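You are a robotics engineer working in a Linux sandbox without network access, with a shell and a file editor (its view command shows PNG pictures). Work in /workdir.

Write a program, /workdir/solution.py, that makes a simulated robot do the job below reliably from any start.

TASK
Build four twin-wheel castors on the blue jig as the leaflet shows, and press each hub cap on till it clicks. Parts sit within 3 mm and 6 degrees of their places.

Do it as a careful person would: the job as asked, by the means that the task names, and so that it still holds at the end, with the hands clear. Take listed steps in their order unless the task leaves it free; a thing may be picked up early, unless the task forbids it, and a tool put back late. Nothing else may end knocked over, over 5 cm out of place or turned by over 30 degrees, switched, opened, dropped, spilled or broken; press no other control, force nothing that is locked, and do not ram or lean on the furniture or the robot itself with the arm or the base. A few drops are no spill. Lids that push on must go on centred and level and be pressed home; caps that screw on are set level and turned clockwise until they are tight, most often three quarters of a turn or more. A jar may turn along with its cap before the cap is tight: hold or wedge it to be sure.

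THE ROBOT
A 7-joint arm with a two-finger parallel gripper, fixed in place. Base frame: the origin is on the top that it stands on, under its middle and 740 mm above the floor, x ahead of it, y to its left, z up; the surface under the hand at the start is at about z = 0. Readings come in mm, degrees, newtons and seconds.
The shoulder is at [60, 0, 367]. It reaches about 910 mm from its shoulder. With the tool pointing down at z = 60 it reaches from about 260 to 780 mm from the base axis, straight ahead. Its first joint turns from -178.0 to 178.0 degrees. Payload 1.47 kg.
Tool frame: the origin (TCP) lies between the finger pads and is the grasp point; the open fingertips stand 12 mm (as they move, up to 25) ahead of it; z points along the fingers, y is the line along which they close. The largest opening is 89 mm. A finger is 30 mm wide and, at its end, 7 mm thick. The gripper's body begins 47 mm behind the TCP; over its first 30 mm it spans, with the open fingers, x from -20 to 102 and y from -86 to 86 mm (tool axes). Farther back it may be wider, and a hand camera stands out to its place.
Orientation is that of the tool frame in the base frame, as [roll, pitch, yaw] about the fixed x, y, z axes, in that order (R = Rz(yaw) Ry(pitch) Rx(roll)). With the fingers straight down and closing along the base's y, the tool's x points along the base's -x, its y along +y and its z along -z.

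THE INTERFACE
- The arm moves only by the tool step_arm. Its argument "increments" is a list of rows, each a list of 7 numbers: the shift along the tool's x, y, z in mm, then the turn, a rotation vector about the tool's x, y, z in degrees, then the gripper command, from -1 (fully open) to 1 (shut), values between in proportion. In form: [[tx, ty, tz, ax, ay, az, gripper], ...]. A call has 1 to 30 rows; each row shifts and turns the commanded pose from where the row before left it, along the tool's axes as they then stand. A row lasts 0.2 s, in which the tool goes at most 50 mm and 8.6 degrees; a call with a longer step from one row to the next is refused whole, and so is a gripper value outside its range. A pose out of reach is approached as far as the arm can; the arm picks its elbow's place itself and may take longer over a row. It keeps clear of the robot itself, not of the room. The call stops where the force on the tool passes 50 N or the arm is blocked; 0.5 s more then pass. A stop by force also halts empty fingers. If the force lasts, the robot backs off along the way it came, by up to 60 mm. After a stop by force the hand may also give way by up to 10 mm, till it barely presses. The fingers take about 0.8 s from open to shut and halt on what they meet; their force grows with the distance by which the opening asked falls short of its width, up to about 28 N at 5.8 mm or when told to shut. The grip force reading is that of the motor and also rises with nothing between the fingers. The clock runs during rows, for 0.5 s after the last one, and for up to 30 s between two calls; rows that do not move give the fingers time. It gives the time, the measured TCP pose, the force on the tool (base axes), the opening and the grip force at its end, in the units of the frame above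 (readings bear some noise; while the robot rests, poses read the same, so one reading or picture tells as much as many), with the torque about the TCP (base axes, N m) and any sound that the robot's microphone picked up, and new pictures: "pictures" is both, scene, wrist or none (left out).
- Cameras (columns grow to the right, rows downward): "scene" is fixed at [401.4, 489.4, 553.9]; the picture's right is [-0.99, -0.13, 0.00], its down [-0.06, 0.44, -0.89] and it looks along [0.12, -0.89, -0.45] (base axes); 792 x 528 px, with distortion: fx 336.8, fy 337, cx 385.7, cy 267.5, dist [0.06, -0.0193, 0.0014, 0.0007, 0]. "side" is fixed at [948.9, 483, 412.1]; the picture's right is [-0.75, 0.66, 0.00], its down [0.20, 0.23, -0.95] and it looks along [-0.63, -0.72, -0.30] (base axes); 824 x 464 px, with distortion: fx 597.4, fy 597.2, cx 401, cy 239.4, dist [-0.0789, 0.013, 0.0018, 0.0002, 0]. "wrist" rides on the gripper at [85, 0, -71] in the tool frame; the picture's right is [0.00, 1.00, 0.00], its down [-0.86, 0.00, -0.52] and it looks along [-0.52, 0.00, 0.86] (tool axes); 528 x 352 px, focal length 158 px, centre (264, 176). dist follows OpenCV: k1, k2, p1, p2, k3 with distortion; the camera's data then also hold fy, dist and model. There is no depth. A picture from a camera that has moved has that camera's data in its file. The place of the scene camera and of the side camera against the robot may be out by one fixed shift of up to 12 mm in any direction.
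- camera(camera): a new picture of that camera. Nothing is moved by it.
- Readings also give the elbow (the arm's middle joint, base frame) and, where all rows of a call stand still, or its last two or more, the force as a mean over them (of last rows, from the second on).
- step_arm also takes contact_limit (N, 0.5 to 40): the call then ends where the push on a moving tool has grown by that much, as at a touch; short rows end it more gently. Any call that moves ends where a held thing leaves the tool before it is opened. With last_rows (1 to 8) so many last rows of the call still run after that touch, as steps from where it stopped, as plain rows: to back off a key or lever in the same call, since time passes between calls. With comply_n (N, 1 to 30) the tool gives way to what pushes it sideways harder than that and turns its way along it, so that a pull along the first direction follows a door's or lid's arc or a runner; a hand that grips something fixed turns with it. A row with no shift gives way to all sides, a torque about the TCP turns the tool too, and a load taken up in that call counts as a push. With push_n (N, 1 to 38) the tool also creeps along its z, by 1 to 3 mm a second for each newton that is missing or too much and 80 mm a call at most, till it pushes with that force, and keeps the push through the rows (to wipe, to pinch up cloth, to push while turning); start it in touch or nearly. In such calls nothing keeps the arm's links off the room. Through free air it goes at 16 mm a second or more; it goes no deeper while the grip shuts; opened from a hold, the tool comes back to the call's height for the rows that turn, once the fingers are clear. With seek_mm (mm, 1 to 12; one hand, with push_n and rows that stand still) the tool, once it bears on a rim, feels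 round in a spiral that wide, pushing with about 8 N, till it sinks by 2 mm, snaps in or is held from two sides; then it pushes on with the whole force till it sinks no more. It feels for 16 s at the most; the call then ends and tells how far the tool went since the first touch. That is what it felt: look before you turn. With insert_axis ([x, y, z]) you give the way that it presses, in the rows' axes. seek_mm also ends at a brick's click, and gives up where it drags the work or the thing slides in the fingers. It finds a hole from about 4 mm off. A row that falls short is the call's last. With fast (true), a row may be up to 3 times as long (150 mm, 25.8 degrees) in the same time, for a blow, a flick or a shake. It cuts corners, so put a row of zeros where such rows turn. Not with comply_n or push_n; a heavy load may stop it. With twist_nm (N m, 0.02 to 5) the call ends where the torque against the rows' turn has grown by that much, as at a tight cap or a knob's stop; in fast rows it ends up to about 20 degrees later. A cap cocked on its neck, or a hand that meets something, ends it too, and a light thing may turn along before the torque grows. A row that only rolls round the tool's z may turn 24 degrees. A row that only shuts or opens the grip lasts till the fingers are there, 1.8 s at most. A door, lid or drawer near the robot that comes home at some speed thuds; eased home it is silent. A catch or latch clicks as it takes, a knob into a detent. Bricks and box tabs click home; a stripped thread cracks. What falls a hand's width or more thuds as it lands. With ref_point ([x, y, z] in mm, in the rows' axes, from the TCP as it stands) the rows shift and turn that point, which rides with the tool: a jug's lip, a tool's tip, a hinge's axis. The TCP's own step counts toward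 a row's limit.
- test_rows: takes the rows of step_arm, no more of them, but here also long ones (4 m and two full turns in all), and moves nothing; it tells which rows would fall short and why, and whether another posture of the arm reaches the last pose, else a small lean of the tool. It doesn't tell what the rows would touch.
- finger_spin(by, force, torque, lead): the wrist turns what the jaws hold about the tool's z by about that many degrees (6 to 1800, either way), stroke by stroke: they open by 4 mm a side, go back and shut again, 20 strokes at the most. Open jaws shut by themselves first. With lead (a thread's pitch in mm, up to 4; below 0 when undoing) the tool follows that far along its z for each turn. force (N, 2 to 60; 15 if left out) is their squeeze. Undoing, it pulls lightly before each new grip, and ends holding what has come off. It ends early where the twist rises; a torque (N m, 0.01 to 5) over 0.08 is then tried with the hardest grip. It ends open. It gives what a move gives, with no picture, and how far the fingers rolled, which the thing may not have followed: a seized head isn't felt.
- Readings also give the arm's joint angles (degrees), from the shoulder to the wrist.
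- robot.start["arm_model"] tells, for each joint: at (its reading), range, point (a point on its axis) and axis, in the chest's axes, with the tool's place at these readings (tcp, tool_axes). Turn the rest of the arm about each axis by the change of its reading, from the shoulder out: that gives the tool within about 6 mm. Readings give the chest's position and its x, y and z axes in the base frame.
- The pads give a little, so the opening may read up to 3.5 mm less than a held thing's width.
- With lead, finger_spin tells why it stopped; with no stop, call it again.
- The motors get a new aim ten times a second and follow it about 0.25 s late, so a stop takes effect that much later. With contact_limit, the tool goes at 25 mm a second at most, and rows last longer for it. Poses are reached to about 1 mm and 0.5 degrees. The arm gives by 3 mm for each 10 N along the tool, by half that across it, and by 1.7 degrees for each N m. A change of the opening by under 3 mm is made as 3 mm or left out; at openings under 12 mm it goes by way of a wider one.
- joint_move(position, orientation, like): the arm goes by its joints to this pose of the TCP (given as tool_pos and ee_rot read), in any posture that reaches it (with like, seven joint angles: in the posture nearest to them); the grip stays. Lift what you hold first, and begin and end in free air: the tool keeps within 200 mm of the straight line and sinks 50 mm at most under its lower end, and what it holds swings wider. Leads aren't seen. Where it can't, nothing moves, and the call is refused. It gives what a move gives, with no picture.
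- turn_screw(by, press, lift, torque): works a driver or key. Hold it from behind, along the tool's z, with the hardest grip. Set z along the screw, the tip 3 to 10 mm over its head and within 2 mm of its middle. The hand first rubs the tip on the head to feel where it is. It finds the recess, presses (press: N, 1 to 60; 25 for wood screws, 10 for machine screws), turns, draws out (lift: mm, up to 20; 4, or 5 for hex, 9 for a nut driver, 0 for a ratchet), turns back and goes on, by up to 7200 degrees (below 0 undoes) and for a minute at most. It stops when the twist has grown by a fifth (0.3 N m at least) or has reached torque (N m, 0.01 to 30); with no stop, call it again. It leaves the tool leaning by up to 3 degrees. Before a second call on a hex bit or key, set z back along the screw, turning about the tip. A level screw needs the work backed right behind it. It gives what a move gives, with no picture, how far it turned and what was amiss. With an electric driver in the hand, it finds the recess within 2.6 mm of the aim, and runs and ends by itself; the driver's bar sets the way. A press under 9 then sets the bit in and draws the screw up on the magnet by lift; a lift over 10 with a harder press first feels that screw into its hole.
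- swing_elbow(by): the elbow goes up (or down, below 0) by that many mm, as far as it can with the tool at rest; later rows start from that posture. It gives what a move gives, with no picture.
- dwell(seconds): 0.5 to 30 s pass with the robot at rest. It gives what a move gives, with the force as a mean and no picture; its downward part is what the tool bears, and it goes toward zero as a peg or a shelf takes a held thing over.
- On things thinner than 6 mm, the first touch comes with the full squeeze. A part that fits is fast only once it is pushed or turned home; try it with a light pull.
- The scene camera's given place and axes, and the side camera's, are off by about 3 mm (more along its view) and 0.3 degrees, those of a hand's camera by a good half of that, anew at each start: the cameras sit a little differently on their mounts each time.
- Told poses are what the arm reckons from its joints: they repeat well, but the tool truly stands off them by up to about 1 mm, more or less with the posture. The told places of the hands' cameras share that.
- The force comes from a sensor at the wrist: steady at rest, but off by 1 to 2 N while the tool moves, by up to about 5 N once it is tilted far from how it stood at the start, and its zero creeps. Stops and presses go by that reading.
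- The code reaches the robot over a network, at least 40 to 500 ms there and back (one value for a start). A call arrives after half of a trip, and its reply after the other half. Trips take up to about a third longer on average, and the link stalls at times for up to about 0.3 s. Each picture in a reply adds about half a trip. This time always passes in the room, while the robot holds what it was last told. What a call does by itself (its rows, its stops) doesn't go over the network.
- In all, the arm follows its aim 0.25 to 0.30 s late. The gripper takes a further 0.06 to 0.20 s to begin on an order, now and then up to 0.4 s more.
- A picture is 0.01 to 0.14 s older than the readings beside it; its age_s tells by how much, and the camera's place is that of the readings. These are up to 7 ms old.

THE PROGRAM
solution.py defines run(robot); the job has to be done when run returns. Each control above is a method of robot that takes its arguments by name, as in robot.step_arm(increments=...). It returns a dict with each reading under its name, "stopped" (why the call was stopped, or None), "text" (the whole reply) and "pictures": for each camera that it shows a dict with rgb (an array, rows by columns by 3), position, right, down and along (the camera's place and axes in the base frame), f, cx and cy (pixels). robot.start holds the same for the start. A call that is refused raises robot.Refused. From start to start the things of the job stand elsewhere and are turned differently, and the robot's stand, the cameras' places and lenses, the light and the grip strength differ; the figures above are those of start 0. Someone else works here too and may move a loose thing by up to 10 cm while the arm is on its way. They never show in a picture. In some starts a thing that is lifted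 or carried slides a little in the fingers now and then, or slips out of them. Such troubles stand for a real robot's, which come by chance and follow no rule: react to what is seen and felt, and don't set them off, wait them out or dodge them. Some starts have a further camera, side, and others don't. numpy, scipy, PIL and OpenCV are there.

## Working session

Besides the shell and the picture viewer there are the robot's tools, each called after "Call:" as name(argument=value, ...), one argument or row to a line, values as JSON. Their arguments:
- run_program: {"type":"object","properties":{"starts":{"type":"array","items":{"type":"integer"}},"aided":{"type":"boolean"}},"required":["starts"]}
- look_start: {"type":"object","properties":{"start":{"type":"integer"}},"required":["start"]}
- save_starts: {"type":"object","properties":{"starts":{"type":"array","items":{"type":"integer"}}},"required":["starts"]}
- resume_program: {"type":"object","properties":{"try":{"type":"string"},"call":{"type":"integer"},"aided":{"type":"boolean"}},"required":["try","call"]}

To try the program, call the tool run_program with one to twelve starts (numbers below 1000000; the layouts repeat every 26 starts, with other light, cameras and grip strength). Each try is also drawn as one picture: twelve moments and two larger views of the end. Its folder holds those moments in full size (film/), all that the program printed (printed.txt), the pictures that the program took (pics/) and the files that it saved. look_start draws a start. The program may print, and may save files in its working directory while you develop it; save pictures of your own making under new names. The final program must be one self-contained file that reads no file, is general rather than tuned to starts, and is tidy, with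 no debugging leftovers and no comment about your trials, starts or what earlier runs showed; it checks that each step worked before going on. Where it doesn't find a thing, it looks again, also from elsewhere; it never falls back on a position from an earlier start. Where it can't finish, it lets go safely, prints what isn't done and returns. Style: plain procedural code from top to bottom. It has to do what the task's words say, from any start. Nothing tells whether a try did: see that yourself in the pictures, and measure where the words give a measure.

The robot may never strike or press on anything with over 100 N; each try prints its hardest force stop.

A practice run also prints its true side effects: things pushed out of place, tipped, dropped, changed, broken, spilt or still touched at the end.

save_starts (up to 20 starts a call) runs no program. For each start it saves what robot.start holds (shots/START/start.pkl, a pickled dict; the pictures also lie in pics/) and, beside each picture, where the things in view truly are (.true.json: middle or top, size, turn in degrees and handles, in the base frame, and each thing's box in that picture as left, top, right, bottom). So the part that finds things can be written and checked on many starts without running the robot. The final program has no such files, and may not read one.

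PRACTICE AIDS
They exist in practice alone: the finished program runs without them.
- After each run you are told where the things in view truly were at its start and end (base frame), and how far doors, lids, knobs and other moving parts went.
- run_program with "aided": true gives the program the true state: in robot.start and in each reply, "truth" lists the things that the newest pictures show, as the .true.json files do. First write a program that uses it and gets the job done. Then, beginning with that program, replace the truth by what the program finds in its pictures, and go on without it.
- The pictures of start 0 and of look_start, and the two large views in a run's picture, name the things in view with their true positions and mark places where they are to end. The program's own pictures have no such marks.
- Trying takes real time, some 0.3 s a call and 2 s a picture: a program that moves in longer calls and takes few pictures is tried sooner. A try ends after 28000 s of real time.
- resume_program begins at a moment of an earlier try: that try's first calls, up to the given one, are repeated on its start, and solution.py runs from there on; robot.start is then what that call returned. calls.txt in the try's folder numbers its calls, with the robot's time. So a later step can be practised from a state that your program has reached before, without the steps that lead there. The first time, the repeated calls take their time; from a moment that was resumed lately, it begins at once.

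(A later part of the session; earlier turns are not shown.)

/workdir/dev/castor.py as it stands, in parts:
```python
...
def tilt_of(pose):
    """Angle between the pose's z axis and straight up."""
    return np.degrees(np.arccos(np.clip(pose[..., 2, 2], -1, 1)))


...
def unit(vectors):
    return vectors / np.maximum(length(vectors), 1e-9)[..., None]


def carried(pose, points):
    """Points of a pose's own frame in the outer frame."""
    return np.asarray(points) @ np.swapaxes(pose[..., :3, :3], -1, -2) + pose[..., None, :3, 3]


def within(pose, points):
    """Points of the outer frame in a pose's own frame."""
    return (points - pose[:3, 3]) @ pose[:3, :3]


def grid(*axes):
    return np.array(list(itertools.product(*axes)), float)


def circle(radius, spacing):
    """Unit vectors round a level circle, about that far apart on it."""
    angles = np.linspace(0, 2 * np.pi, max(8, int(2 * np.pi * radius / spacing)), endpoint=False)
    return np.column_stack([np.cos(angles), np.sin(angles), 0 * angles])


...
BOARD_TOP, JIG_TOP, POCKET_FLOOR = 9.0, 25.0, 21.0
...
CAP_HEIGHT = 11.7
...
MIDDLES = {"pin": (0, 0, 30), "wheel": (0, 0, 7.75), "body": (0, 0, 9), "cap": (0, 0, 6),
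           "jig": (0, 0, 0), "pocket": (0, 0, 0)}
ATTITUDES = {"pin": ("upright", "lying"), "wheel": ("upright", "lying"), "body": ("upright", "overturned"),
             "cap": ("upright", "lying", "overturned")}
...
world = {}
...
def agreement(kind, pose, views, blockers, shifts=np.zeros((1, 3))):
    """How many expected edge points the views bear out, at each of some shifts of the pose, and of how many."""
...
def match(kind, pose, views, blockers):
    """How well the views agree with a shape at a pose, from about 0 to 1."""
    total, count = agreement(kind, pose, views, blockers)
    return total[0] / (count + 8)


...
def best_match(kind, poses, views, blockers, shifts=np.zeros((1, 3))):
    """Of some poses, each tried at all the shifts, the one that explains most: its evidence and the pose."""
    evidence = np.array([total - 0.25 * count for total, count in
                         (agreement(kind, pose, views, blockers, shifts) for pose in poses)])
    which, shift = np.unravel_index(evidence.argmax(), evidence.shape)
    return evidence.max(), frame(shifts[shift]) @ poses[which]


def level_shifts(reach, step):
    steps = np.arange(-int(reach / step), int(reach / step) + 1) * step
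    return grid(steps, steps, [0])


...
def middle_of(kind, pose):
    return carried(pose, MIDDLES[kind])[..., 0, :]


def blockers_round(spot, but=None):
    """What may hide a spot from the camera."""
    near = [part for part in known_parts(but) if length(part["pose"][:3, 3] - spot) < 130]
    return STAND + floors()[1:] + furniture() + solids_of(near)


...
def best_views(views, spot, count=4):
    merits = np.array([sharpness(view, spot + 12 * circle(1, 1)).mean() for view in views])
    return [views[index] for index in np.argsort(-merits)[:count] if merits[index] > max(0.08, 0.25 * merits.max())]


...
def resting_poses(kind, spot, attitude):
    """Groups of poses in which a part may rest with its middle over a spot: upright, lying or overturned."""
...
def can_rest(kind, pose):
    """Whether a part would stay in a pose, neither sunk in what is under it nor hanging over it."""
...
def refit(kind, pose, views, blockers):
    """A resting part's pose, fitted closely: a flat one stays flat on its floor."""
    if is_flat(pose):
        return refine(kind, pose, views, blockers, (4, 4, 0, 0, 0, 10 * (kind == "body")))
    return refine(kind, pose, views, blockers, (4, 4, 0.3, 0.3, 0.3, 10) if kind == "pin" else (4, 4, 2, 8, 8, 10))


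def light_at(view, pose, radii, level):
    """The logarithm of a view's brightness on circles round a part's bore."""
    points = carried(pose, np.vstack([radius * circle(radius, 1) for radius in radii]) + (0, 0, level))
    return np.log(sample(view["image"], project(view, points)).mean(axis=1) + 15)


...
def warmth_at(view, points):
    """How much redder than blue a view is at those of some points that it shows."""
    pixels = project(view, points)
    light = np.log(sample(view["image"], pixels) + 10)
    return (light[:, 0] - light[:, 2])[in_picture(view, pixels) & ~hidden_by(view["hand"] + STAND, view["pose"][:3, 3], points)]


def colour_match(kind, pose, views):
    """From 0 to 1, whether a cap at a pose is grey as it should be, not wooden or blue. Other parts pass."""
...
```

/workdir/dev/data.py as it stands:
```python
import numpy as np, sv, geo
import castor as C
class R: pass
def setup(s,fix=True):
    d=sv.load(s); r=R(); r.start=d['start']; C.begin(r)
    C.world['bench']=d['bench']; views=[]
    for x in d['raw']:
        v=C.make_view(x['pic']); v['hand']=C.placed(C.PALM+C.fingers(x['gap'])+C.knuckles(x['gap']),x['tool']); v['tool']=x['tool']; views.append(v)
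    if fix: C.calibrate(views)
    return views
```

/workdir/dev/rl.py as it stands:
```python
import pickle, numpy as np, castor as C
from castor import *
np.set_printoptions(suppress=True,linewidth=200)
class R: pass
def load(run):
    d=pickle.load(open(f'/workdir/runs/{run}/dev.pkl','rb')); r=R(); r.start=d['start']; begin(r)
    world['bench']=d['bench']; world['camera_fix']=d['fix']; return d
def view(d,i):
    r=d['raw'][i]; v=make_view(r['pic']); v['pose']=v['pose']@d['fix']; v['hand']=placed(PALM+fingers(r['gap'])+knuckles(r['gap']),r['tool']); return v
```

```bash
cd /workdir/dev; cat > t_c2.py <<'E'
from castor import *
import data,pickle
from multiprocessing import Pool
np.set_printoptions(suppress=True,linewidth=200)
cv2.setNumThreads(1)
def one(s):
    views=data.setup(s); L=pickle.load(open(f'scenes/{s}.pkl','rb'))['loose']; o=f'{s:2d}'
    board = carried(world["bench"], grid(np.arange(-130, 131, 20), np.outer((-1, 1), range(100, 361, 20)).ravel(), [BOARD_TOP]))
    for p in L:
        if p['kind']=='cap':
            V=best_views(views,p['pose'][:3,3]); core = carried(p['pose'], np.vstack([radius * circle(radius, 2) + (0, 0, z) for radius, z in grid((3, 6, 8.5), (3, 6, 9))]))
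            sh=np.concatenate([warmth_at(v,core)-np.median(warmth_at(v,board)) for v in V])
            o+=f" | {np.percentile(sh,[10,50,90]).round(2)} {colour_match('cap',p['pose'],V):.2f} {match('cap',p['pose'],V,[]):.2f}"
    return o
with Pool(2) as P: print('\n'.join(P.map(one,range(26))))
E
OMP_NUM_THREADS=1 python3 t_c2.py; python3 - <<'E'
from rl import *
for run,a in (('021_start36',33),('022_start28',175),('022_start28',21)):
  d=load(run)
  for e in d['log']:
    if e[1]=='insp' and e[0][0]==a:
        (a,b),_,dd,p=e; views=[view(d,i) for i in range(a,b)]; spot=middle_of(dd['kind'],dd['pose']); bl=blockers_round(spot)
        for att in ATTITUDES['cap']:
            for poses in resting_poses('cap',spot,att):
                pose=refit('cap',best_match('cap',poses,views,bl,level_shifts(8,2))[1],views,bl)
                t,c=agreement('cap',pose,views,bl); o=[]
                for v in views:
                    facing = unit(within(pose, v["pose"][:3, 3]) - MIDDLES["cap"])[2]
                    middle, ring = (light_at(v, pose, [radius], CAP_HEIGHT * (facing > 0)).mean() for radius in (1.5, 7.5)); o.append((round(float(facing),2),round(float(ring-middle),2)))
                print(a,att,round(tilt_of(pose)),within(world['bench'],middle_of('cap',pose)).round(),t.round(),c,can_rest('cap',pose),round(colour_match('cap',pose,views),2),o)
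E
```

```text
 0 | [-0.44 -0.41 -0.3 ] 1.00 0.67 | [-0.42 -0.4  -0.35] 1.00 0.66 | [-0.44 -0.41 -0.32] 1.00 0.62 | [-0.41 -0.38 -0.34] 1.00 0.67
 1 | [-0.4  -0.38 -0.32] 1.00 0.78 | [-0.4  -0.38 -0.33] 1.00 0.67 | [-0.44 -0.42 -0.38] 1.00 0.63 | [-0.44 -0.36 -0.33] 1.00 0.49
 2 | [-0.4  -0.39 -0.35] 1.00 0.72 | [-0.43 -0.42 -0.37] 1.00 0.70 | [-0.41 -0.39 -0.37] 1.00 0.66 | [-0.43 -0.39 -0.34] 1.00 0.47
 3 | [-0.42 -0.41 -0.35] 1.00 0.76 | [-0.43 -0.41 -0.32] 1.00 0.65 | [-0.48 -0.45 -0.35] 1.00 0.60 | [-0.39 -0.36 -0.32] 1.00 0.47
 4 | [-0.41 -0.39 -0.36] 1.00 0.68 | [-0.43 -0.39 -0.34] 1.00 0.67 | [-0.41 -0.39 -0.34] 1.00 0.64 | [-0.43 -0.42 -0.39] 1.00 0.63
 5 | [-0.39 -0.38 -0.34] 1.00 0.69 | [-0.43 -0.41 -0.32] 1.00 0.68 | [-0.43 -0.42 -0.39] 1.00 0.66 | [-0.39 -0.38 -0.32] 1.00 0.65
 6 | [-0.46 -0.42 -0.4 ] 1.00 0.66 | [-0.42 -0.4  -0.35] 1.00 0.63 | [-0.41 -0.4  -0.34] 1.00 0.58 | [-0.46 -0.39 -0.34] 1.00 0.59
 7 | [-0.46 -0.44 -0.43] 1.00 0.74 | [-0.46 -0.42 -0.36] 1.00 0.68 | [-0.41 -0.39 -0.33] 1.00 0.67 | [-0.42 -0.41 -0.34] 1.00 0.58
 8 | [-0.44 -0.43 -0.41] 1.00 0.71 | [-0.39 -0.38 -0.34] 1.00 0.68 | [-0.4  -0.39 -0.37] 1.00 0.67 | [-0.42 -0.39 -0.34] 1.00 0.66
 9 | [-0.4  -0.38 -0.36] 1.00 0.66 | [-0.4  -0.39 -0.36] 1.00 0.62 | [-0.4  -0.39 -0.35] 1.00 0.61 | [-0.42 -0.41 -0.38] 1.00 0.60
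10 | [-0.44 -0.38 -0.3 ] 1.00 0.52 | [-0.46 -0.4  -0.36] 1.00 0.46 | [-0.41 -0.39 -0.32] 1.00 0.42 | [-0.44 -0.4  -0.27] 1.00 0.55
11 | [-0.45 -0.43 -0.37] 1.00 0.69 | [-0.4  -0.39 -0.34] 1.00 0.68 | [-0.44 -0.42 -0.33] 1.00 0.68 | [-0.4  -0.37 -0.33] 1.00 0.64
12 | [-0.4  -0.39 -0.36] 1.00 0.67 | [-0.41 -0.38 -0.29] 1.00 0.66 | [-0.4  -0.39 -0.33] 1.00 0.55 | [-0.44 -0.38 -0.34] 1.00 0.48
13 | [-0.39 -0.39 -0.35] 1.00 0.74 | [-0.4  -0.37 -0.32] 1.00 0.73 | [-0.45 -0.42 -0.38] 1.00 0.67 | [-0.41 -0.38 -0.34] 1.00 0.65
14 | [-0.41 -0.39 -0.36] 1.00 0.62 | [-0.42 -0.39 -0.31] 1.00 0.64 | [-0.41 -0.39 -0.35] 1.00 0.61 | [-0.46 -0.43 -0.4 ] 1.00 0.57
15 | [-0.43 -0.4  -0.35] 1.00 0.71 | [-0.41 -0.38 -0.36] 1.00 0.69 | [-0.39 -0.38 -0.15] 1.00 0.60 | [-0.47 -0.4  -0.37] 1.00 0.50
16 | [-0.43 -0.41 -0.34] 1.00 0.66 | [-0.45 -0.43 -0.39] 1.00 0.66 | [-0.41 -0.39 -0.35] 1.00 0.64 | [-0.42 -0.39 -0.34] 1.00 0.53
17 | [-0.41 -0.39 -0.36] 1.00 0.67 | [-0.39 -0.37 -0.33] 1.00 0.65 | [-0.41 -0.39 -0.35] 1.00 0.63 | [-0.42 -0.38 -0.34] 1.00 0.53
18 | [-0.43 -0.41 -0.39] 1.00 0.69 | [-0.45 -0.42 -0.36] 1.00 0.67 | [-0.43 -0.4  -0.37] 1.00 0.68 | [-0.48 -0.44 -0.38] 1.00 0.51
19 | [-0.45 -0.43 -0.42] 1.00 0.72 | [-0.43 -0.42 -0.33] 1.00 0.65 | [-0.41 -0.4  -0.35] 1.00 0.59 | [-0.42 -0.41 -0.34] 1.00 0.54
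20 | [-0.39 -0.39 -0.29] 1.00 0.73 | [-0.4  -0.4  -0.36] 1.00 0.66 | [-0.42 -0.39 -0.33] 1.00 0.65 | [-0.45 -0.43 -0.38] 1.00 0.73
21 | [-0.41 -0.39 -0.32] 1.00 0.72 | [-0.44 -0.42 -0.37] 1.00 0.64 | [-0.41 -0.4  -0.35] 1.00 0.62 | [-0.44 -0.43 -0.37] 1.00 0.58
22 | [-0.4  -0.39 -0.38] 1.00 0.66 | [-0.43 -0.41 -0.32] 1.00 0.65 | [-0.4  -0.39 -0.35] 1.00 0.65 | [-0.46 -0.44 -0.37] 1.00 0.55
23 | [-0.4  -0.39 -0.35] 1.00 0.66 | [-0.4  -0.38 -0.34] 1.00 0.64 | [-0.44 -0.41 -0.36] 1.00 0.64 | [-0.42 -0.4  -0.33] 1.00 0.61
24 | [-0.41 -0.39 -0.35] 1.00 0.69 | [-0.39 -0.38 -0.37] 1.00 0.62 | [-0.4  -0.37 -0.29] 1.00 0.62 | [-0.39 -0.38 -0.32] 1.00 0.58
25 | [-0.39 -0.38 -0.34] 1.00 0.72 | [-0.41 -0.39 -0.35] 1.00 0.68 | [-0.42 -0.42 -0.39] 1.00 0.64 | [-0.36 -0.35 -0.34] 1.00 0.12
33 upright 0 [-151.  233.    6.] [28.] 130 True 1 [(0.86, 0.42), (0.87, -0.26), (0.87, -0.18)]
33 upright 0 [-157.  230.   15.] [46.] 144 False 1 [(0.83, -0.08), (0.84, -0.1), (0.87, -0.15)]
33 upright 30 [-153.  232.   11.] [43.] 131 True 1 [(0.55, -0.1), (0.66, -0.07), (0.99, -0.1)]
33 upright 38 [-153.  231.   12.] [48.] 129 True 1 [(0.42, -0.03), (0.58, -0.06), (0.98, -0.08)]
33 upright 60 [-157.  231.   14.] [48.] 122 True 1 [(0.05, -0.02), (0.29, 0.06), (0.84, 0.06)]
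33 lying 87 [-153.  231.   12.] [65.] 132 True 1 [(0.46, 0.4), (0.17, 0.12), (-0.42, 0.0)]
33 overturned 180 [-151.  232.    6.] [30.] 156 True 1 [(-0.86, 0.36), (-0.87, -0.28), (-0.87, -0.18)]
33 overturned 180 [-157.  230.   15.] [45.] 170 False 1 [(-0.83, -0.08), (-0.84, -0.1), (-0.87, -0.16)]
33 overturned 150 [-153.  232.   11.] [43.] 151 True 1 [(-0.54, -0.09), (-0.67, -0.07), (-0.99, -0.1)]
33 overturned 142 [-153.  231.   12.] [49.] 156 True 1 [(-0.44, -0.03), (-0.58, -0.06), (-0.98, -0.08)]
33 overturned 119 [-146.  231.   12.] [46.] 140 True 1 [(-0.09, 0.03), (-0.34, -0.15), (-0.85, -0.17)]
175 upright 0 [143. 360.   6.] [27.] 103 False 1 [(0.72, -0.1), (0.99, 0.08), (0.72, -0.04)]
175 upright 0 [144. 362.  15.] [29.] 133 False 1 [(0.69, 0.08), (0.99, 0.08), (0.69, 0.01)]
175 upright 27 [145. 362.  15.] [21.] 128 True 1 [(0.49, -0.0), (0.93, -0.02), (0.28, 0.02)]
175 upright 39 [142. 362.  19.] [18.] 111 False 1 [(0.3, 0.01), (0.87, 0.06), (0.08, 0.0)]
175 upright 54 [144. 359.  20.] [18.] 129 True 1 [(0.15, -0.0), (0.69, -0.03), (-0.2, -0.04)]
175 lying 87 [134. 353.  21.] [18.] 108 True 0.59 [(0.05, -0.13), (-0.09, -0.04), (0.68, 0.01)]
175 overturned 180 [143. 360.   6.] [27.] 129 False 1 [(-0.72, -0.1), (-0.99, 0.08), (-0.72, -0.04)]
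175 overturned 180 [144. 362.  15.] [33.] 157 False 1 [(-0.69, 0.08), (-0.99, 0.08), (-0.69, 0.03)]
175 overturned 150 [142. 361.  12.] [32.] 148 True 1 [(-0.48, 0.08), (-0.92, 0.05), (-0.26, -0.07)]
175 overturned 143 [141. 362.  19.] [21.] 132 False 1 [(-0.33, 0.01), (-0.88, 0.06), (-0.11, 0.0)]
175 overturned 127 [150. 361.  20.] [17.] 132 False 1 [(-0.13, -0.01), (-0.69, -0.03), (0.19, -0.04)]
21 upright 0 [143. 361.   6.] [27.] 106 False 1 [(0.72, -0.05), (0.98, 0.08), (0.72, -0.03)]
21 upright 0 [144. 362.  15.] [29.] 135 False 1 [(0.69, 0.06), (0.98, 0.08), (0.69, 0.02)]
21 upright 32 [142. 360.  13.] [27.] 129 True 1 [(0.47, 0.06), (0.91, 0.07), (0.23, -0.02)]
21 upright 45 [144. 361.  12.] [36.] 113 True 1 [(0.44, 0.0), (0.77, -0.01), (0.04, 0.01)]
21 upright 51 [137. 364.  18.] [14.] 123 False 1 [(0.34, -0.03), (0.74, -0.03), (-0.08, 0.02)]
21 lying 95 [148. 363.  21.] [17.] 110 False 1 [(-0.09, 0.03), (-0.14, -0.02), (0.56, 0.01)]
21 overturned 180 [143. 361.   6.] [29.] 133 False 1 [(-0.72, -0.06), (-0.98, 0.08), (-0.72, -0.03)]
21 overturned 180 [144. 362.  15.] [29.] 155 False 1 [(-0.69, 0.06), (-0.98, 0.08), (-0.69, 0.02)]
21 overturned 149 [142. 360.  12.] [30.] 145 True 1 [(-0.47, 0.06), (-0.92, 0.07), (-0.24, -0.03)]
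21 overturned 135 [144. 361.  11.] [36.] 128 True 1 [(-0.44, 0.0), (-0.77, -0.01), (-0.04, 0.01)]
21 overturned 128 [150. 364.  18.] [18.] 138 False 1 [(-0.19, 0.01), (-0.69, -0.04), (0.17, -0.05)]
```

```bash
cd /workdir/dev; ls; wc -l p[0-9]_*.py; cat p1_geometry.py
```

```text
__pycache__
bak
castor.py
data.py
devrun.py
ed.py
fit_centres.py
fit_dims.py
fit_jig.py
geo.py
kin0.py
lib0.py
mk.sh
mkscenes.py
mosaic.py
mosaic2.py
p1_geometry.py
p2_motion.py
p3_vision.py
p4_parts.py
p5_grasp.py
p6_work.py
rl.py
scenes
show.py
sv.py
t_b.py
t_c.py
t_c2.py
t_dev.py
t_dry.py
t_find.py
t_grey.py
t_insp.py
t_lying.py
t_plain.py
t_plan.py
t_rod.py
t_rough.py
t_show.py
t_slide.py
t_spots.py
t_stack.py
t_yaw.py
tile.py
wrapper.py
  230 p1_geometry.py
  221 p2_motion.py
  288 p3_vision.py
  256 p4_parts.py
  157 p5_grasp.py
  397 p6_work.py
 1549 total
"""Builds four twin-wheel castors on the blue jig: axle pins, wheels, bodies, wheels, hub caps.

Lengths are in mm and angles in degrees. A pose is a 4 x 4 matrix in the robot's base frame.
A part's own frame stands on the middle of its underside, with z along its bore.
The bench frame stands on the table under the jig's middle, with x toward the leaflet.
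"""
import itertools

import cv2
import numpy as np
from scipy.spatial.transform import Rotation


# ---------------------------------------------------------------- geometry

def frame(shift=(0, 0, 0), turn=(0, 0, 0)):
    """Pose, or array of poses, from a position and a rotation vector."""
    shift, turn = np.broadcast_arrays(np.asarray(shift, float), np.asarray(turn, float))
    pose = np.zeros(shift.shape[:-1] + (4, 4))
    matrix = Rotation.from_rotvec(np.radians(turn.reshape(-1, 3))).as_matrix()
    pose[..., :3, :3] = matrix.reshape(shift.shape[:-1] + (3, 3))
    pose[..., :3, 3] = shift
    pose[..., 3, 3] = 1
    return pose


def about(axis, angle):
    """Pose, or array of poses, turned about the x, y or z axis."""
    return frame(turn=np.multiply.outer(angle, np.eye(3)["xyz".index(axis)]))


def raised(pose, height):
    return frame((0, 0, height)) @ pose


def turn_of(pose):
    return np.degrees(Rotation.from_matrix(pose[..., :3, :3]).as_rotvec())


def tilt_of(pose):
    """Angle between the pose's z axis and straight up."""
    return np.degrees(np.arccos(np.clip(pose[..., 2, 2], -1, 1)))


def heading(vector):
    return np.degrees(np.arctan2(vector[..., 1], vector[..., 0]))


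def wrapped(angle):
    return (angle + 180) % 360 - 180


def length(vectors):
    return np.sqrt(np.sum(np.square(vectors), axis=-1))


def unit(vectors):
    return vectors / np.maximum(length(vectors), 1e-9)[..., None]


def carried(pose, points):
    """Points of a pose's own frame in the outer frame."""
    return np.asarray(points) @ np.swapaxes(pose[..., :3, :3], -1, -2) + pose[..., None, :3, 3]


def within(pose, points):
    """Points of the outer frame in a pose's own frame."""
    return (points - pose[:3, 3]) @ pose[:3, :3]


def grid(*axes):
    return np.array(list(itertools.product(*axes)), float)


def circle(radius, spacing):
    """Unit vectors round a level circle, about that far apart on it."""
    angles = np.linspace(0, 2 * np.pi, max(8, int(2 * np.pi * radius / spacing)), endpoint=False)
    return np.column_stack([np.cos(angles), np.sin(angles), 0 * angles])


def box(low, high, pose=np.eye(4)):
    low, high = np.minimum(low, high), np.maximum(low, high)
    return {"pose": pose @ frame((low + high) / 2), "half": (high - low) / 2, "round": False, "fillet": 0}


def drum(radius, bottom, top, pose=np.eye(4), fillet=0):
    return {"pose": pose @ frame((0, 0, (bottom + top) / 2)), "round": True, "fillet": fillet,
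            "half": np.array([radius, radius, (top - bottom) / 2])}


def placed(solids, pose):
    return [dict(solid, pose=pose @ solid["pose"]) for solid in solids]


def skin(solids, spacing):
    """Points spread over the surfaces of solids."""
    found = []
    for solid in solids:
        half = solid["half"]
        steps = [np.linspace(-h, h, int(np.ceil(2 * h / spacing)) + 1) for h in half]
        if solid["round"]:
            rim = circle(half[0], spacing) * half
            points = np.vstack([rim + (0, 0, z) for z in steps[2]] + [grid([0], [0], steps[2][[0, -1]])])
        else:
            points = grid(*steps)
            points = points[(np.abs(points) > half - 1e-6).any(axis=1)]
        found.append(carried(solid["pose"], points))
    return np.vstack(found)


def distance_to(solids, points, reach=60.0):
    """Distance of each point from the nearest solid, below 0 inside one and at most reach."""
    flat = points.reshape(-1, 3)
    nearest = np.full(len(flat), reach)
    low, high = flat.min(axis=0), flat.max(axis=0)
    for solid in solids:
        middle, span = solid["pose"][:3, 3], np.abs(solid["pose"][:3, :3]) @ solid["half"] + reach
        if (middle + span < low).any() or (middle - span > high).any():
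            continue
        x, y, z = np.abs(within(solid["pose"], flat)).T
        sides = [np.hypot(x, y) - solid["half"][0]] if solid["round"] else [x - solid["half"][0], y - solid["half"][1]]
        beyond = np.array(sides + [z - solid["half"][2]])
        outside = np.sqrt(np.square(np.maximum(beyond, 0)).sum(axis=0))
        nearest = np.minimum(nearest, outside + np.minimum(beyond.max(axis=0), 0))
    return nearest.reshape(points.shape[:-1])


def hidden_by(solids, eye, points):
    """Which points cannot be seen from the eye because a solid is in the way."""
    hidden = np.zeros(len(points), bool)
    if not len(points):
        return hidden
    middle = points.mean(axis=0)
    sight, size = eye - middle, length(points - middle).max()
    for solid in solids:
        offset = solid["pose"][:3, 3] - middle
        if length(offset - sight * np.clip(offset @ sight / (sight @ sight), 0, 1)) > size + length(solid["half"]):
            continue
        half = solid["half"] - 0.3 - 0.3 * solid["fillet"]
        start = within(solid["pose"], points)
        way = within(solid["pose"], eye) - start + 1e-9
        ends = np.sort([(-half - start) / way, (half - start) / way], axis=0)
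        enter, leave = ends[0].max(axis=1), ends[1].min(axis=1)
        if solid["round"]:
            square = np.sum(way[:, :2] ** 2, axis=1)
            closest = -np.sum(start[:, :2] * way[:, :2], axis=1) / square
            miss = length(start[:, :2] + closest[:, None] * way[:, :2])
            chord = np.sqrt(np.maximum(half[0] ** 2 - miss ** 2, 0) / square)
            enter, leave = np.maximum(enter, closest - chord), np.minimum(leave, closest + chord)
        hidden |= np.maximum(enter, 0) < np.minimum(leave, 1)
    return hidden


# ---------------------------------------------------------------- the kit and the robot

BOARD_TOP, JIG_TOP, POCKET_FLOOR = 9.0, 25.0, 21.0
BOARD_HALF, JIG_HALF = np.array([140.0, 370.0]), 90.0
POCKETS = grid((-46, 46), (-46, 46), [POCKET_FLOOR])
CAP_HEIGHT = 11.7
STEM_AXIS = frame((0, -15.5, 9), (0, 90, 0))
SHAPES = {
    "pin": [drum(12, 0, 4), drum(4, 4, 56), drum(2.3, 56, 60)],
    "wheel": [drum(25, 0, 15.5, fillet=3)],
    "body": [drum(22.5, 0, 18), drum(8.4, 0, 30.4, STEM_AXIS), drum(5.3, 30.4, 52.3, STEM_AXIS, fillet=2)],
    "cap": [drum(12, 0, CAP_HEIGHT, fillet=1)],
    "jig": [box((-89.6, -89.6, BOARD_TOP), (89.6, 89.6, JIG_TOP - 1))],
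    "pocket": [],
}
STEPS = ["pin", "wheel", "body", "wheel", "cap"]
SEATS = [POCKET_FLOOR, 25.4, 40.6, 58.5, 74.5]
PIN_TOP = 81.0
PIN_LYING = 99.0
MIDDLES = {"pin": (0, 0, 30), "wheel": (0, 0, 7.75), "body": (0, 0, 9), "cap": (0, 0, 6),
           "jig": (0, 0, 0), "pocket": (0, 0, 0)}
ATTITUDES = {"pin": ("upright", "lying"), "wheel": ("upright", "lying"), "body": ("upright", "overturned"),
             "cap": ("upright", "lying", "overturned")}
# Circles that show on the faces, as centre and radius.
MARKS = {
    "pin": [],
    "wheel": [((0, 0, z), radius) for z in (0.4, 15.1) for radius in (5.1, 11.8, 19.3)],
    "body": [((0, 0, z), 5) for z in (0, 18)],
    "cap": [((0, 0, 0), 4.2), ((0, 0, 0), 11.2), ((0, 0, CAP_HEIGHT), 11.2)],
    "jig": [((x, y, JIG_TOP), 12.7) for x, y, _ in POCKETS],
    "pocket": [((0, 0, JIG_TOP - POCKET_FLOOR), 12.7)],
}
# How a part is gripped: its width, heights for the grip's middle, the stretch of its side that the pads can press.
GRIPS = {"pin": (8, (20, 30, 44), (7, 56)), "wheel": (50, (8,), (3, 12.6)), "body": (47, (9,), (0.5, 17.5)),
         "cap": (24, (6, 8), (1, 11))}
BODY_YAWS = np.array([-20, -60, 160, 120])
CLEARANCE = 14
TABLE = box((-3000, -3000, -100), (3000, 3000, 0))
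PART_ZONE = box((-3000, -3000, -100), (3000, 3000, 70))
BOARD = box((*-BOARD_HALF, 0), (*BOARD_HALF, BOARD_TOP))
LEAFLET = box((0, -290, 0), (150, 290, 305), frame((157, 0, 0), (0, 32, 0)))
WALL = box((420, -3000, 0), (600, 3000, 2000))
CLUTTER = [box((110, -475, 0), (420, -1500, 70)), box((-400, -595, 0), (420, -1500, 110))]

BASE_AXIS = np.array([60.0, 0.0])
PLATE, POST = box((-138, -133, 68), (138, 213, 102)), drum(45, 100, 1200, frame((-105, 170, 0)))
STAND = [PLATE, POST, drum(110, 0, 70), drum(63, 100, 430, frame((*BASE_AXIS, 0)))]
FULL_OPENING = 88.8
FINGER_HALF_WIDTH = 15.5
PALM = [box((-21, -51, -80), (29, 51, -47)), box((-37, -51, -150), (37, 51, -80)),
        box((-58, -18, -116), (-30, 18, -77)), drum(42, -200, -150)]
CAMERA_MOUNT = frame((85, 0, -71), (0, -31, 0))
CAMERA_BODY = [box((-13, -14, -25), (13, 14, 0), CAMERA_MOUNT), box((-70, -6, -19), (-13, 6, -10), CAMERA_MOUNT)]
DOWN = about("x", 180)


def tip_depth(opening):
    """How far the fingertips stand ahead of the TCP; they swing on 55 mm links."""
    return np.sqrt(55 ** 2 - (opening / 2 - 9) ** 2) - 30


def fingers(opening):
    inner, tip = opening / 2, tip_depth(opening)
    steps = [(7, tip - 12, tip), (14, tip - 30, tip - 12), (20, tip - 48, tip - 30)]
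    return [box((-FINGER_HALF_WIDTH, side * inner, top), (FINGER_HALF_WIDTH, side * (inner + thick), end))
            for side in (-1, 1) for thick, top, end in steps]


def knuckles(opening):
    inner, tip = opening / 2, tip_depth(opening)
    return [solid for side in (-1, 1) for solid in (
        box((-16, side * (inner + 3), tip - 70), (16, side * (inner + 27), tip - 44)),
        box((-8, side * (inner + 20), -80), (8, side * min(inner + 52, 88), tip - 56)))]


# What the program knows at the moment.
world = {}
```

```bash
cd /workdir/dev; cat p2_motion.py
```

```text
# ---------------------------------------------------------------- where the arm can go

def arm_at(angles):
    """Tool poses, joint points and joint axes for rows of joint angles."""
    model = world["arm"]
    link = np.tile(frame(world["chest"]), (len(angles), 1, 1))
    points, axes = [], []
    for point, axis, change in zip(model["point"], model["axis"], (angles - model["at"]).T):
        points.append(link[:, :3, :3] @ point + link[:, :3, 3])
        axes.append(link[:, :3, :3] @ axis)
        joint = frame(turn=np.outer(change, unit(axis)))
        joint[:, :3, 3] = point - joint[:, :3, :3] @ point
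        link = link @ joint
    tool = frame(model["tcp"])
    tool[:3, :3] = model["tool_axes"].T
    return link @ tool, np.stack(points, axis=1), np.stack(axes, axis=1)


def polar(poses):
    """Tool poses as bearing from the base axis, radius, height, twist against the bearing and lean."""
    offset = poses[..., :2, 3] - BASE_AXIS
    bearing = heading(offset)
    upright = about("z", -bearing) @ poses @ DOWN
    twist = np.degrees(np.arctan2(upright[..., 1, 0] - upright[..., 0, 1], upright[..., 0, 0] + upright[..., 1, 1]))
    lean = turn_of(upright @ about("z", -twist))
    return np.stack([bearing, length(offset), poses[..., 2, 3], twist, lean[..., 0], lean[..., 1]], axis=-1)


def from_polar(values):
    bearing, radius, height, twist, lean_x, lean_y = np.moveaxis(values, -1, 0)
    zero = 0 * radius
    leaning = frame(np.stack([radius, zero, height], axis=-1), np.stack([lean_x, lean_y, zero], axis=-1))
    return frame((*BASE_AXIS, 0)) @ about("z", bearing) @ leaning @ about("z", twist) @ DOWN


def postures(poses):
    """Elbow-up joint angles for tool poses, and whether each lies well inside the joints' ranges."""
    values = polar(poses)
    angles = np.tile([0.0, 10, 0, 135, 0, 30, 0], (len(poses), 1))
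    angles[:, 0], angles[:, 6] = values[:, 0], -values[:, 3]
    low, high = world["arm"]["range"].T + [(5, 5, 5, 35, 10, 10, 10), (-5, -5, -5, -4, -10, -10, -10)]
    ease = np.array([1, 1, 0.1, 1, 1, 1, 1])
    for _ in range(25):
        tool, points, axes = arm_at(angles)
        error = np.hstack([(poses - tool)[:, :3, 3] / 300, np.radians(turn_of(poses @ np.linalg.inv(tool)))])
        if length(error).max() < 1e-3:
            break
        effect = np.dstack([np.cross(axes, tool[:, None, :3, 3] - points) / 300, axes]) * ease[:, None]
        pull = np.linalg.solve(effect.transpose(0, 2, 1) @ effect + 2e-4 * np.eye(6), error[..., None])
        step = np.degrees(effect @ pull)[..., 0] * ease
        angles = np.clip(angles + step * 25 / np.maximum(np.abs(step).max(axis=1, keepdims=True), 25), low, high)
    return angles, (length(error) < 3e-3) & (np.abs(angles[:, 2]) < 25)


def floors():
    """The solids that parts rest on."""
    return placed([TABLE, BOARD] + SHAPES["jig"], world["bench"])


def furniture():
    """The solids that stand round the board."""
    return placed([LEAFLET, WALL] + CLUTTER, world["bench"])


def known_parts(but=None):
    return [part for part in sum(world["stacks"], world["loose"]) if part is not but]


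def solids_of(parts):
    return [solid for part in parts for solid in placed(SHAPES[part["kind"]], part["pose"])]


def obstacles():
    return STAND + floors() + furniture() + solids_of(known_parts())


def reachable(poses):
    """Which tool poses the arm takes with its wrist, forearm and elbow clear of the room."""
    angles, good = postures(poses)
    points = arm_at(angles)[1]
    elbow, wrist, flange = points[:, 3], points[:, 5], points[:, 6]
    links = np.stack([elbow, (elbow + wrist) / 2, wrist, flange + (flange - poses[:, :3, 3]) / 2], axis=1)
    return good & (distance_to(floors() + furniture() + [PLATE, POST], links, 90.0).min(axis=1) > 62)


def room_for_hand(poses, opening, solids, reach=20.0):
    """Least distance of the hand from the solids at each tool pose; its bulky parts count as 4 mm wider."""
    fine = skin(fingers(opening), 8)
    coarse = skin(PALM + CAMERA_BODY + knuckles(opening), 14)
    return np.minimum(distance_to(solids, carried(poses, fine), reach).min(axis=-1),
                      distance_to(solids, carried(poses, coarse), reach + 4).min(axis=-1) - 4)


def room_for_load(poses, solids, reach=20.0):
    held = world["held"]
    if held is None:
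        return np.full(len(poses), reach)
    points = carried(held["pose"], skin(SHAPES[held["kind"]], 6))
    return distance_to(solids, carried(poses, points), reach).min(axis=-1)


def line(start, end, shift=40.0, turn=8.0):
    """Poses along the straight way from one pose to another, no step being longer than asked."""
    way, spin = (end - start)[:3, 3], turn_of(np.linalg.inv(start) @ end)
    count = int(np.ceil(max(length(way) / shift, length(spin) / turn, 1e-3)))
    share = np.arange(1, count + 1) / count
    return frame(np.outer(share, way)) @ start @ frame(turn=np.outer(share, spin))


def arc(start, end, shift=40.0, turn=8.0):
    """Poses along a way round the base axis on which the last joint never passes its end."""
    first, last = polar(start), polar(end)

    def poses_at(shares):
        values = first + np.outer(shares, last - first)
        values[:, 1] = 1 / ((1 - shares) / first[1] + shares / last[1])
        return from_polar(values)

    shares = np.linspace(0, 1, 101)
    poses = poses_at(shares)
    steps = np.linalg.inv(poses[:-1]) @ poses[1:]
    spent = np.cumsum([0, *np.maximum(length(steps[:, :3, 3]) / shift, length(turn_of(steps)) / turn) + 1e-9])
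    return poses_at(np.interp(np.linspace(0, spent[-1], int(np.ceil(spent[-1])) + 1)[1:], spent, shares))


def gate(pose, height, radii):
    """The pose lifted to a height and brought within a range of radii from the base axis."""
    offset = pose[:2, 3] - BASE_AXIS
    shift = unit(offset) * (np.clip(length(offset), *radii) - length(offset))
    return frame((*shift, max(0, height - pose[2, 3]))) @ pose


def is_near(start, end):
    return len(arc(start, end)) <= 3


def route(start, end, opening):
    """The two corners of the lowest clear way between two tool poses: up, across and down. None if there is none."""
    solids = obstacles()
    lowest = min(start[2, 3], end[2, 3])
    for rise, radii in itertools.product((0, 30, 60, 100, 150, 220), ((0, 2000), (270, 660), (340, 580))):
        first, last = gate(start, lowest + rise, radii), gate(end, lowest + rise, radii)
        legs = [(arc(first, last, 12.0, 5.0), 10 if is_near(first, last) else 19),
                (line(start, first, 12.0, 5.0), 2.5), (line(last, end, 12.0, 5.0), 2.5)]
        if all(min(room_for_hand(poses, opening, solids).min(), room_for_load(poses, solids).min()) > margin
               for poses, margin in legs) and reachable(np.concatenate([poses[::-3] for poses, _ in legs])).all():
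            return first, last
    return None


# ---------------------------------------------------------------- moving

def take_reply(reply):
    """Notes the readings of a call that may have moved the arm."""
    world["reply"] = reply
    world["tool"] = frame(reply["tool_pos"], Rotation.from_euler("xyz", np.radians(reply["ee_rot"])).as_rotvec(True))
    world["heard"] += str(reply.get("heard", ""))


def follow(poses, **options):
    """Sends the tool through poses. Returns False if a touch that was asked for ended the move."""
    grip = float(np.clip(1 - 2 * world["opening"] / FULL_OPENING, -1, 1))
    for first in range(0, len(poses), 30):
        chain = np.array([world["aim"], *poses[first:first + 30]])
        steps = np.linalg.inv(chain[:-1]) @ chain[1:]
        rows = [[*step[:3, 3].tolist(), *turn_of(step).tolist(), grip] for step in steps]
        take_reply(world["robot"].step_arm(increments=rows, **options))
        stopped, tool = world["reply"]["stopped"], world["tool"]
        short = any("out of reach" in name for name in world["reply"]) or length((tool - chain[-1])[:3, 3]) > 22
        if stopped or short:
            world["aim"] = tool
            if "contact_limit" in options and "as much as was asked" in str(stopped):
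                return False
            raise RuntimeError(f"the arm stopped early ({stopped or 'short of its aim'})")
        world["aim"] = chain[-1]
        if length(np.subtract(world["reply"]["force"], world["rest_force"])) < 1.5:
            error = np.linalg.inv(chain[-1]) @ tool
            world["aim"] = chain[-1] @ frame(0.3 * error[:3, 3], 0.3 * turn_of(error))
    return True


def move(end, shift=40.0, **options):
    return follow(line(world["aim"], end, shift, shift / 5), **options)


def set_opening(opening):
    world["opening"] = opening
    follow([world["aim"]] * 2)


def take_posture(pose):
    """Goes by the joints to a pose in free air, since long moves by rows let the elbow drift to the side."""
    robot, turn = world["robot"], Rotation.from_matrix(pose[:3, :3]).as_euler("xyz", degrees=True)
    try:
        take_reply(robot.joint_move(position=pose[:3, 3].tolist(), orientation=turn.tolist(),
                                    like=postures(pose[None])[0][0].tolist()))
    except robot.Refused:
        follow(arc(world["aim"], pose))
        return
    world["aim"] = world["tool"]
    if world["reply"]["stopped"]:
        raise RuntimeError(f"the arm stopped early ({world['reply']['stopped']})")


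def travel(end):
    """Takes the hand and what it holds to a pose by a clear way."""
    corners = route(world["aim"], end, world["reply"]["finger_gap"])
    if corners is None:
        raise RuntimeError("no clear way")
    first, last = corners
    if length(first - world["aim"]).max() > 1:
        move(first)
    if is_near(first, last):
        follow(arc(world["aim"], last))
    else:
        for pose in arc(first, last, 150.0, 60.0):
            take_posture(pose)
    move(end)
    world["rest_force"] = np.array(world["reply"]["force"])
```

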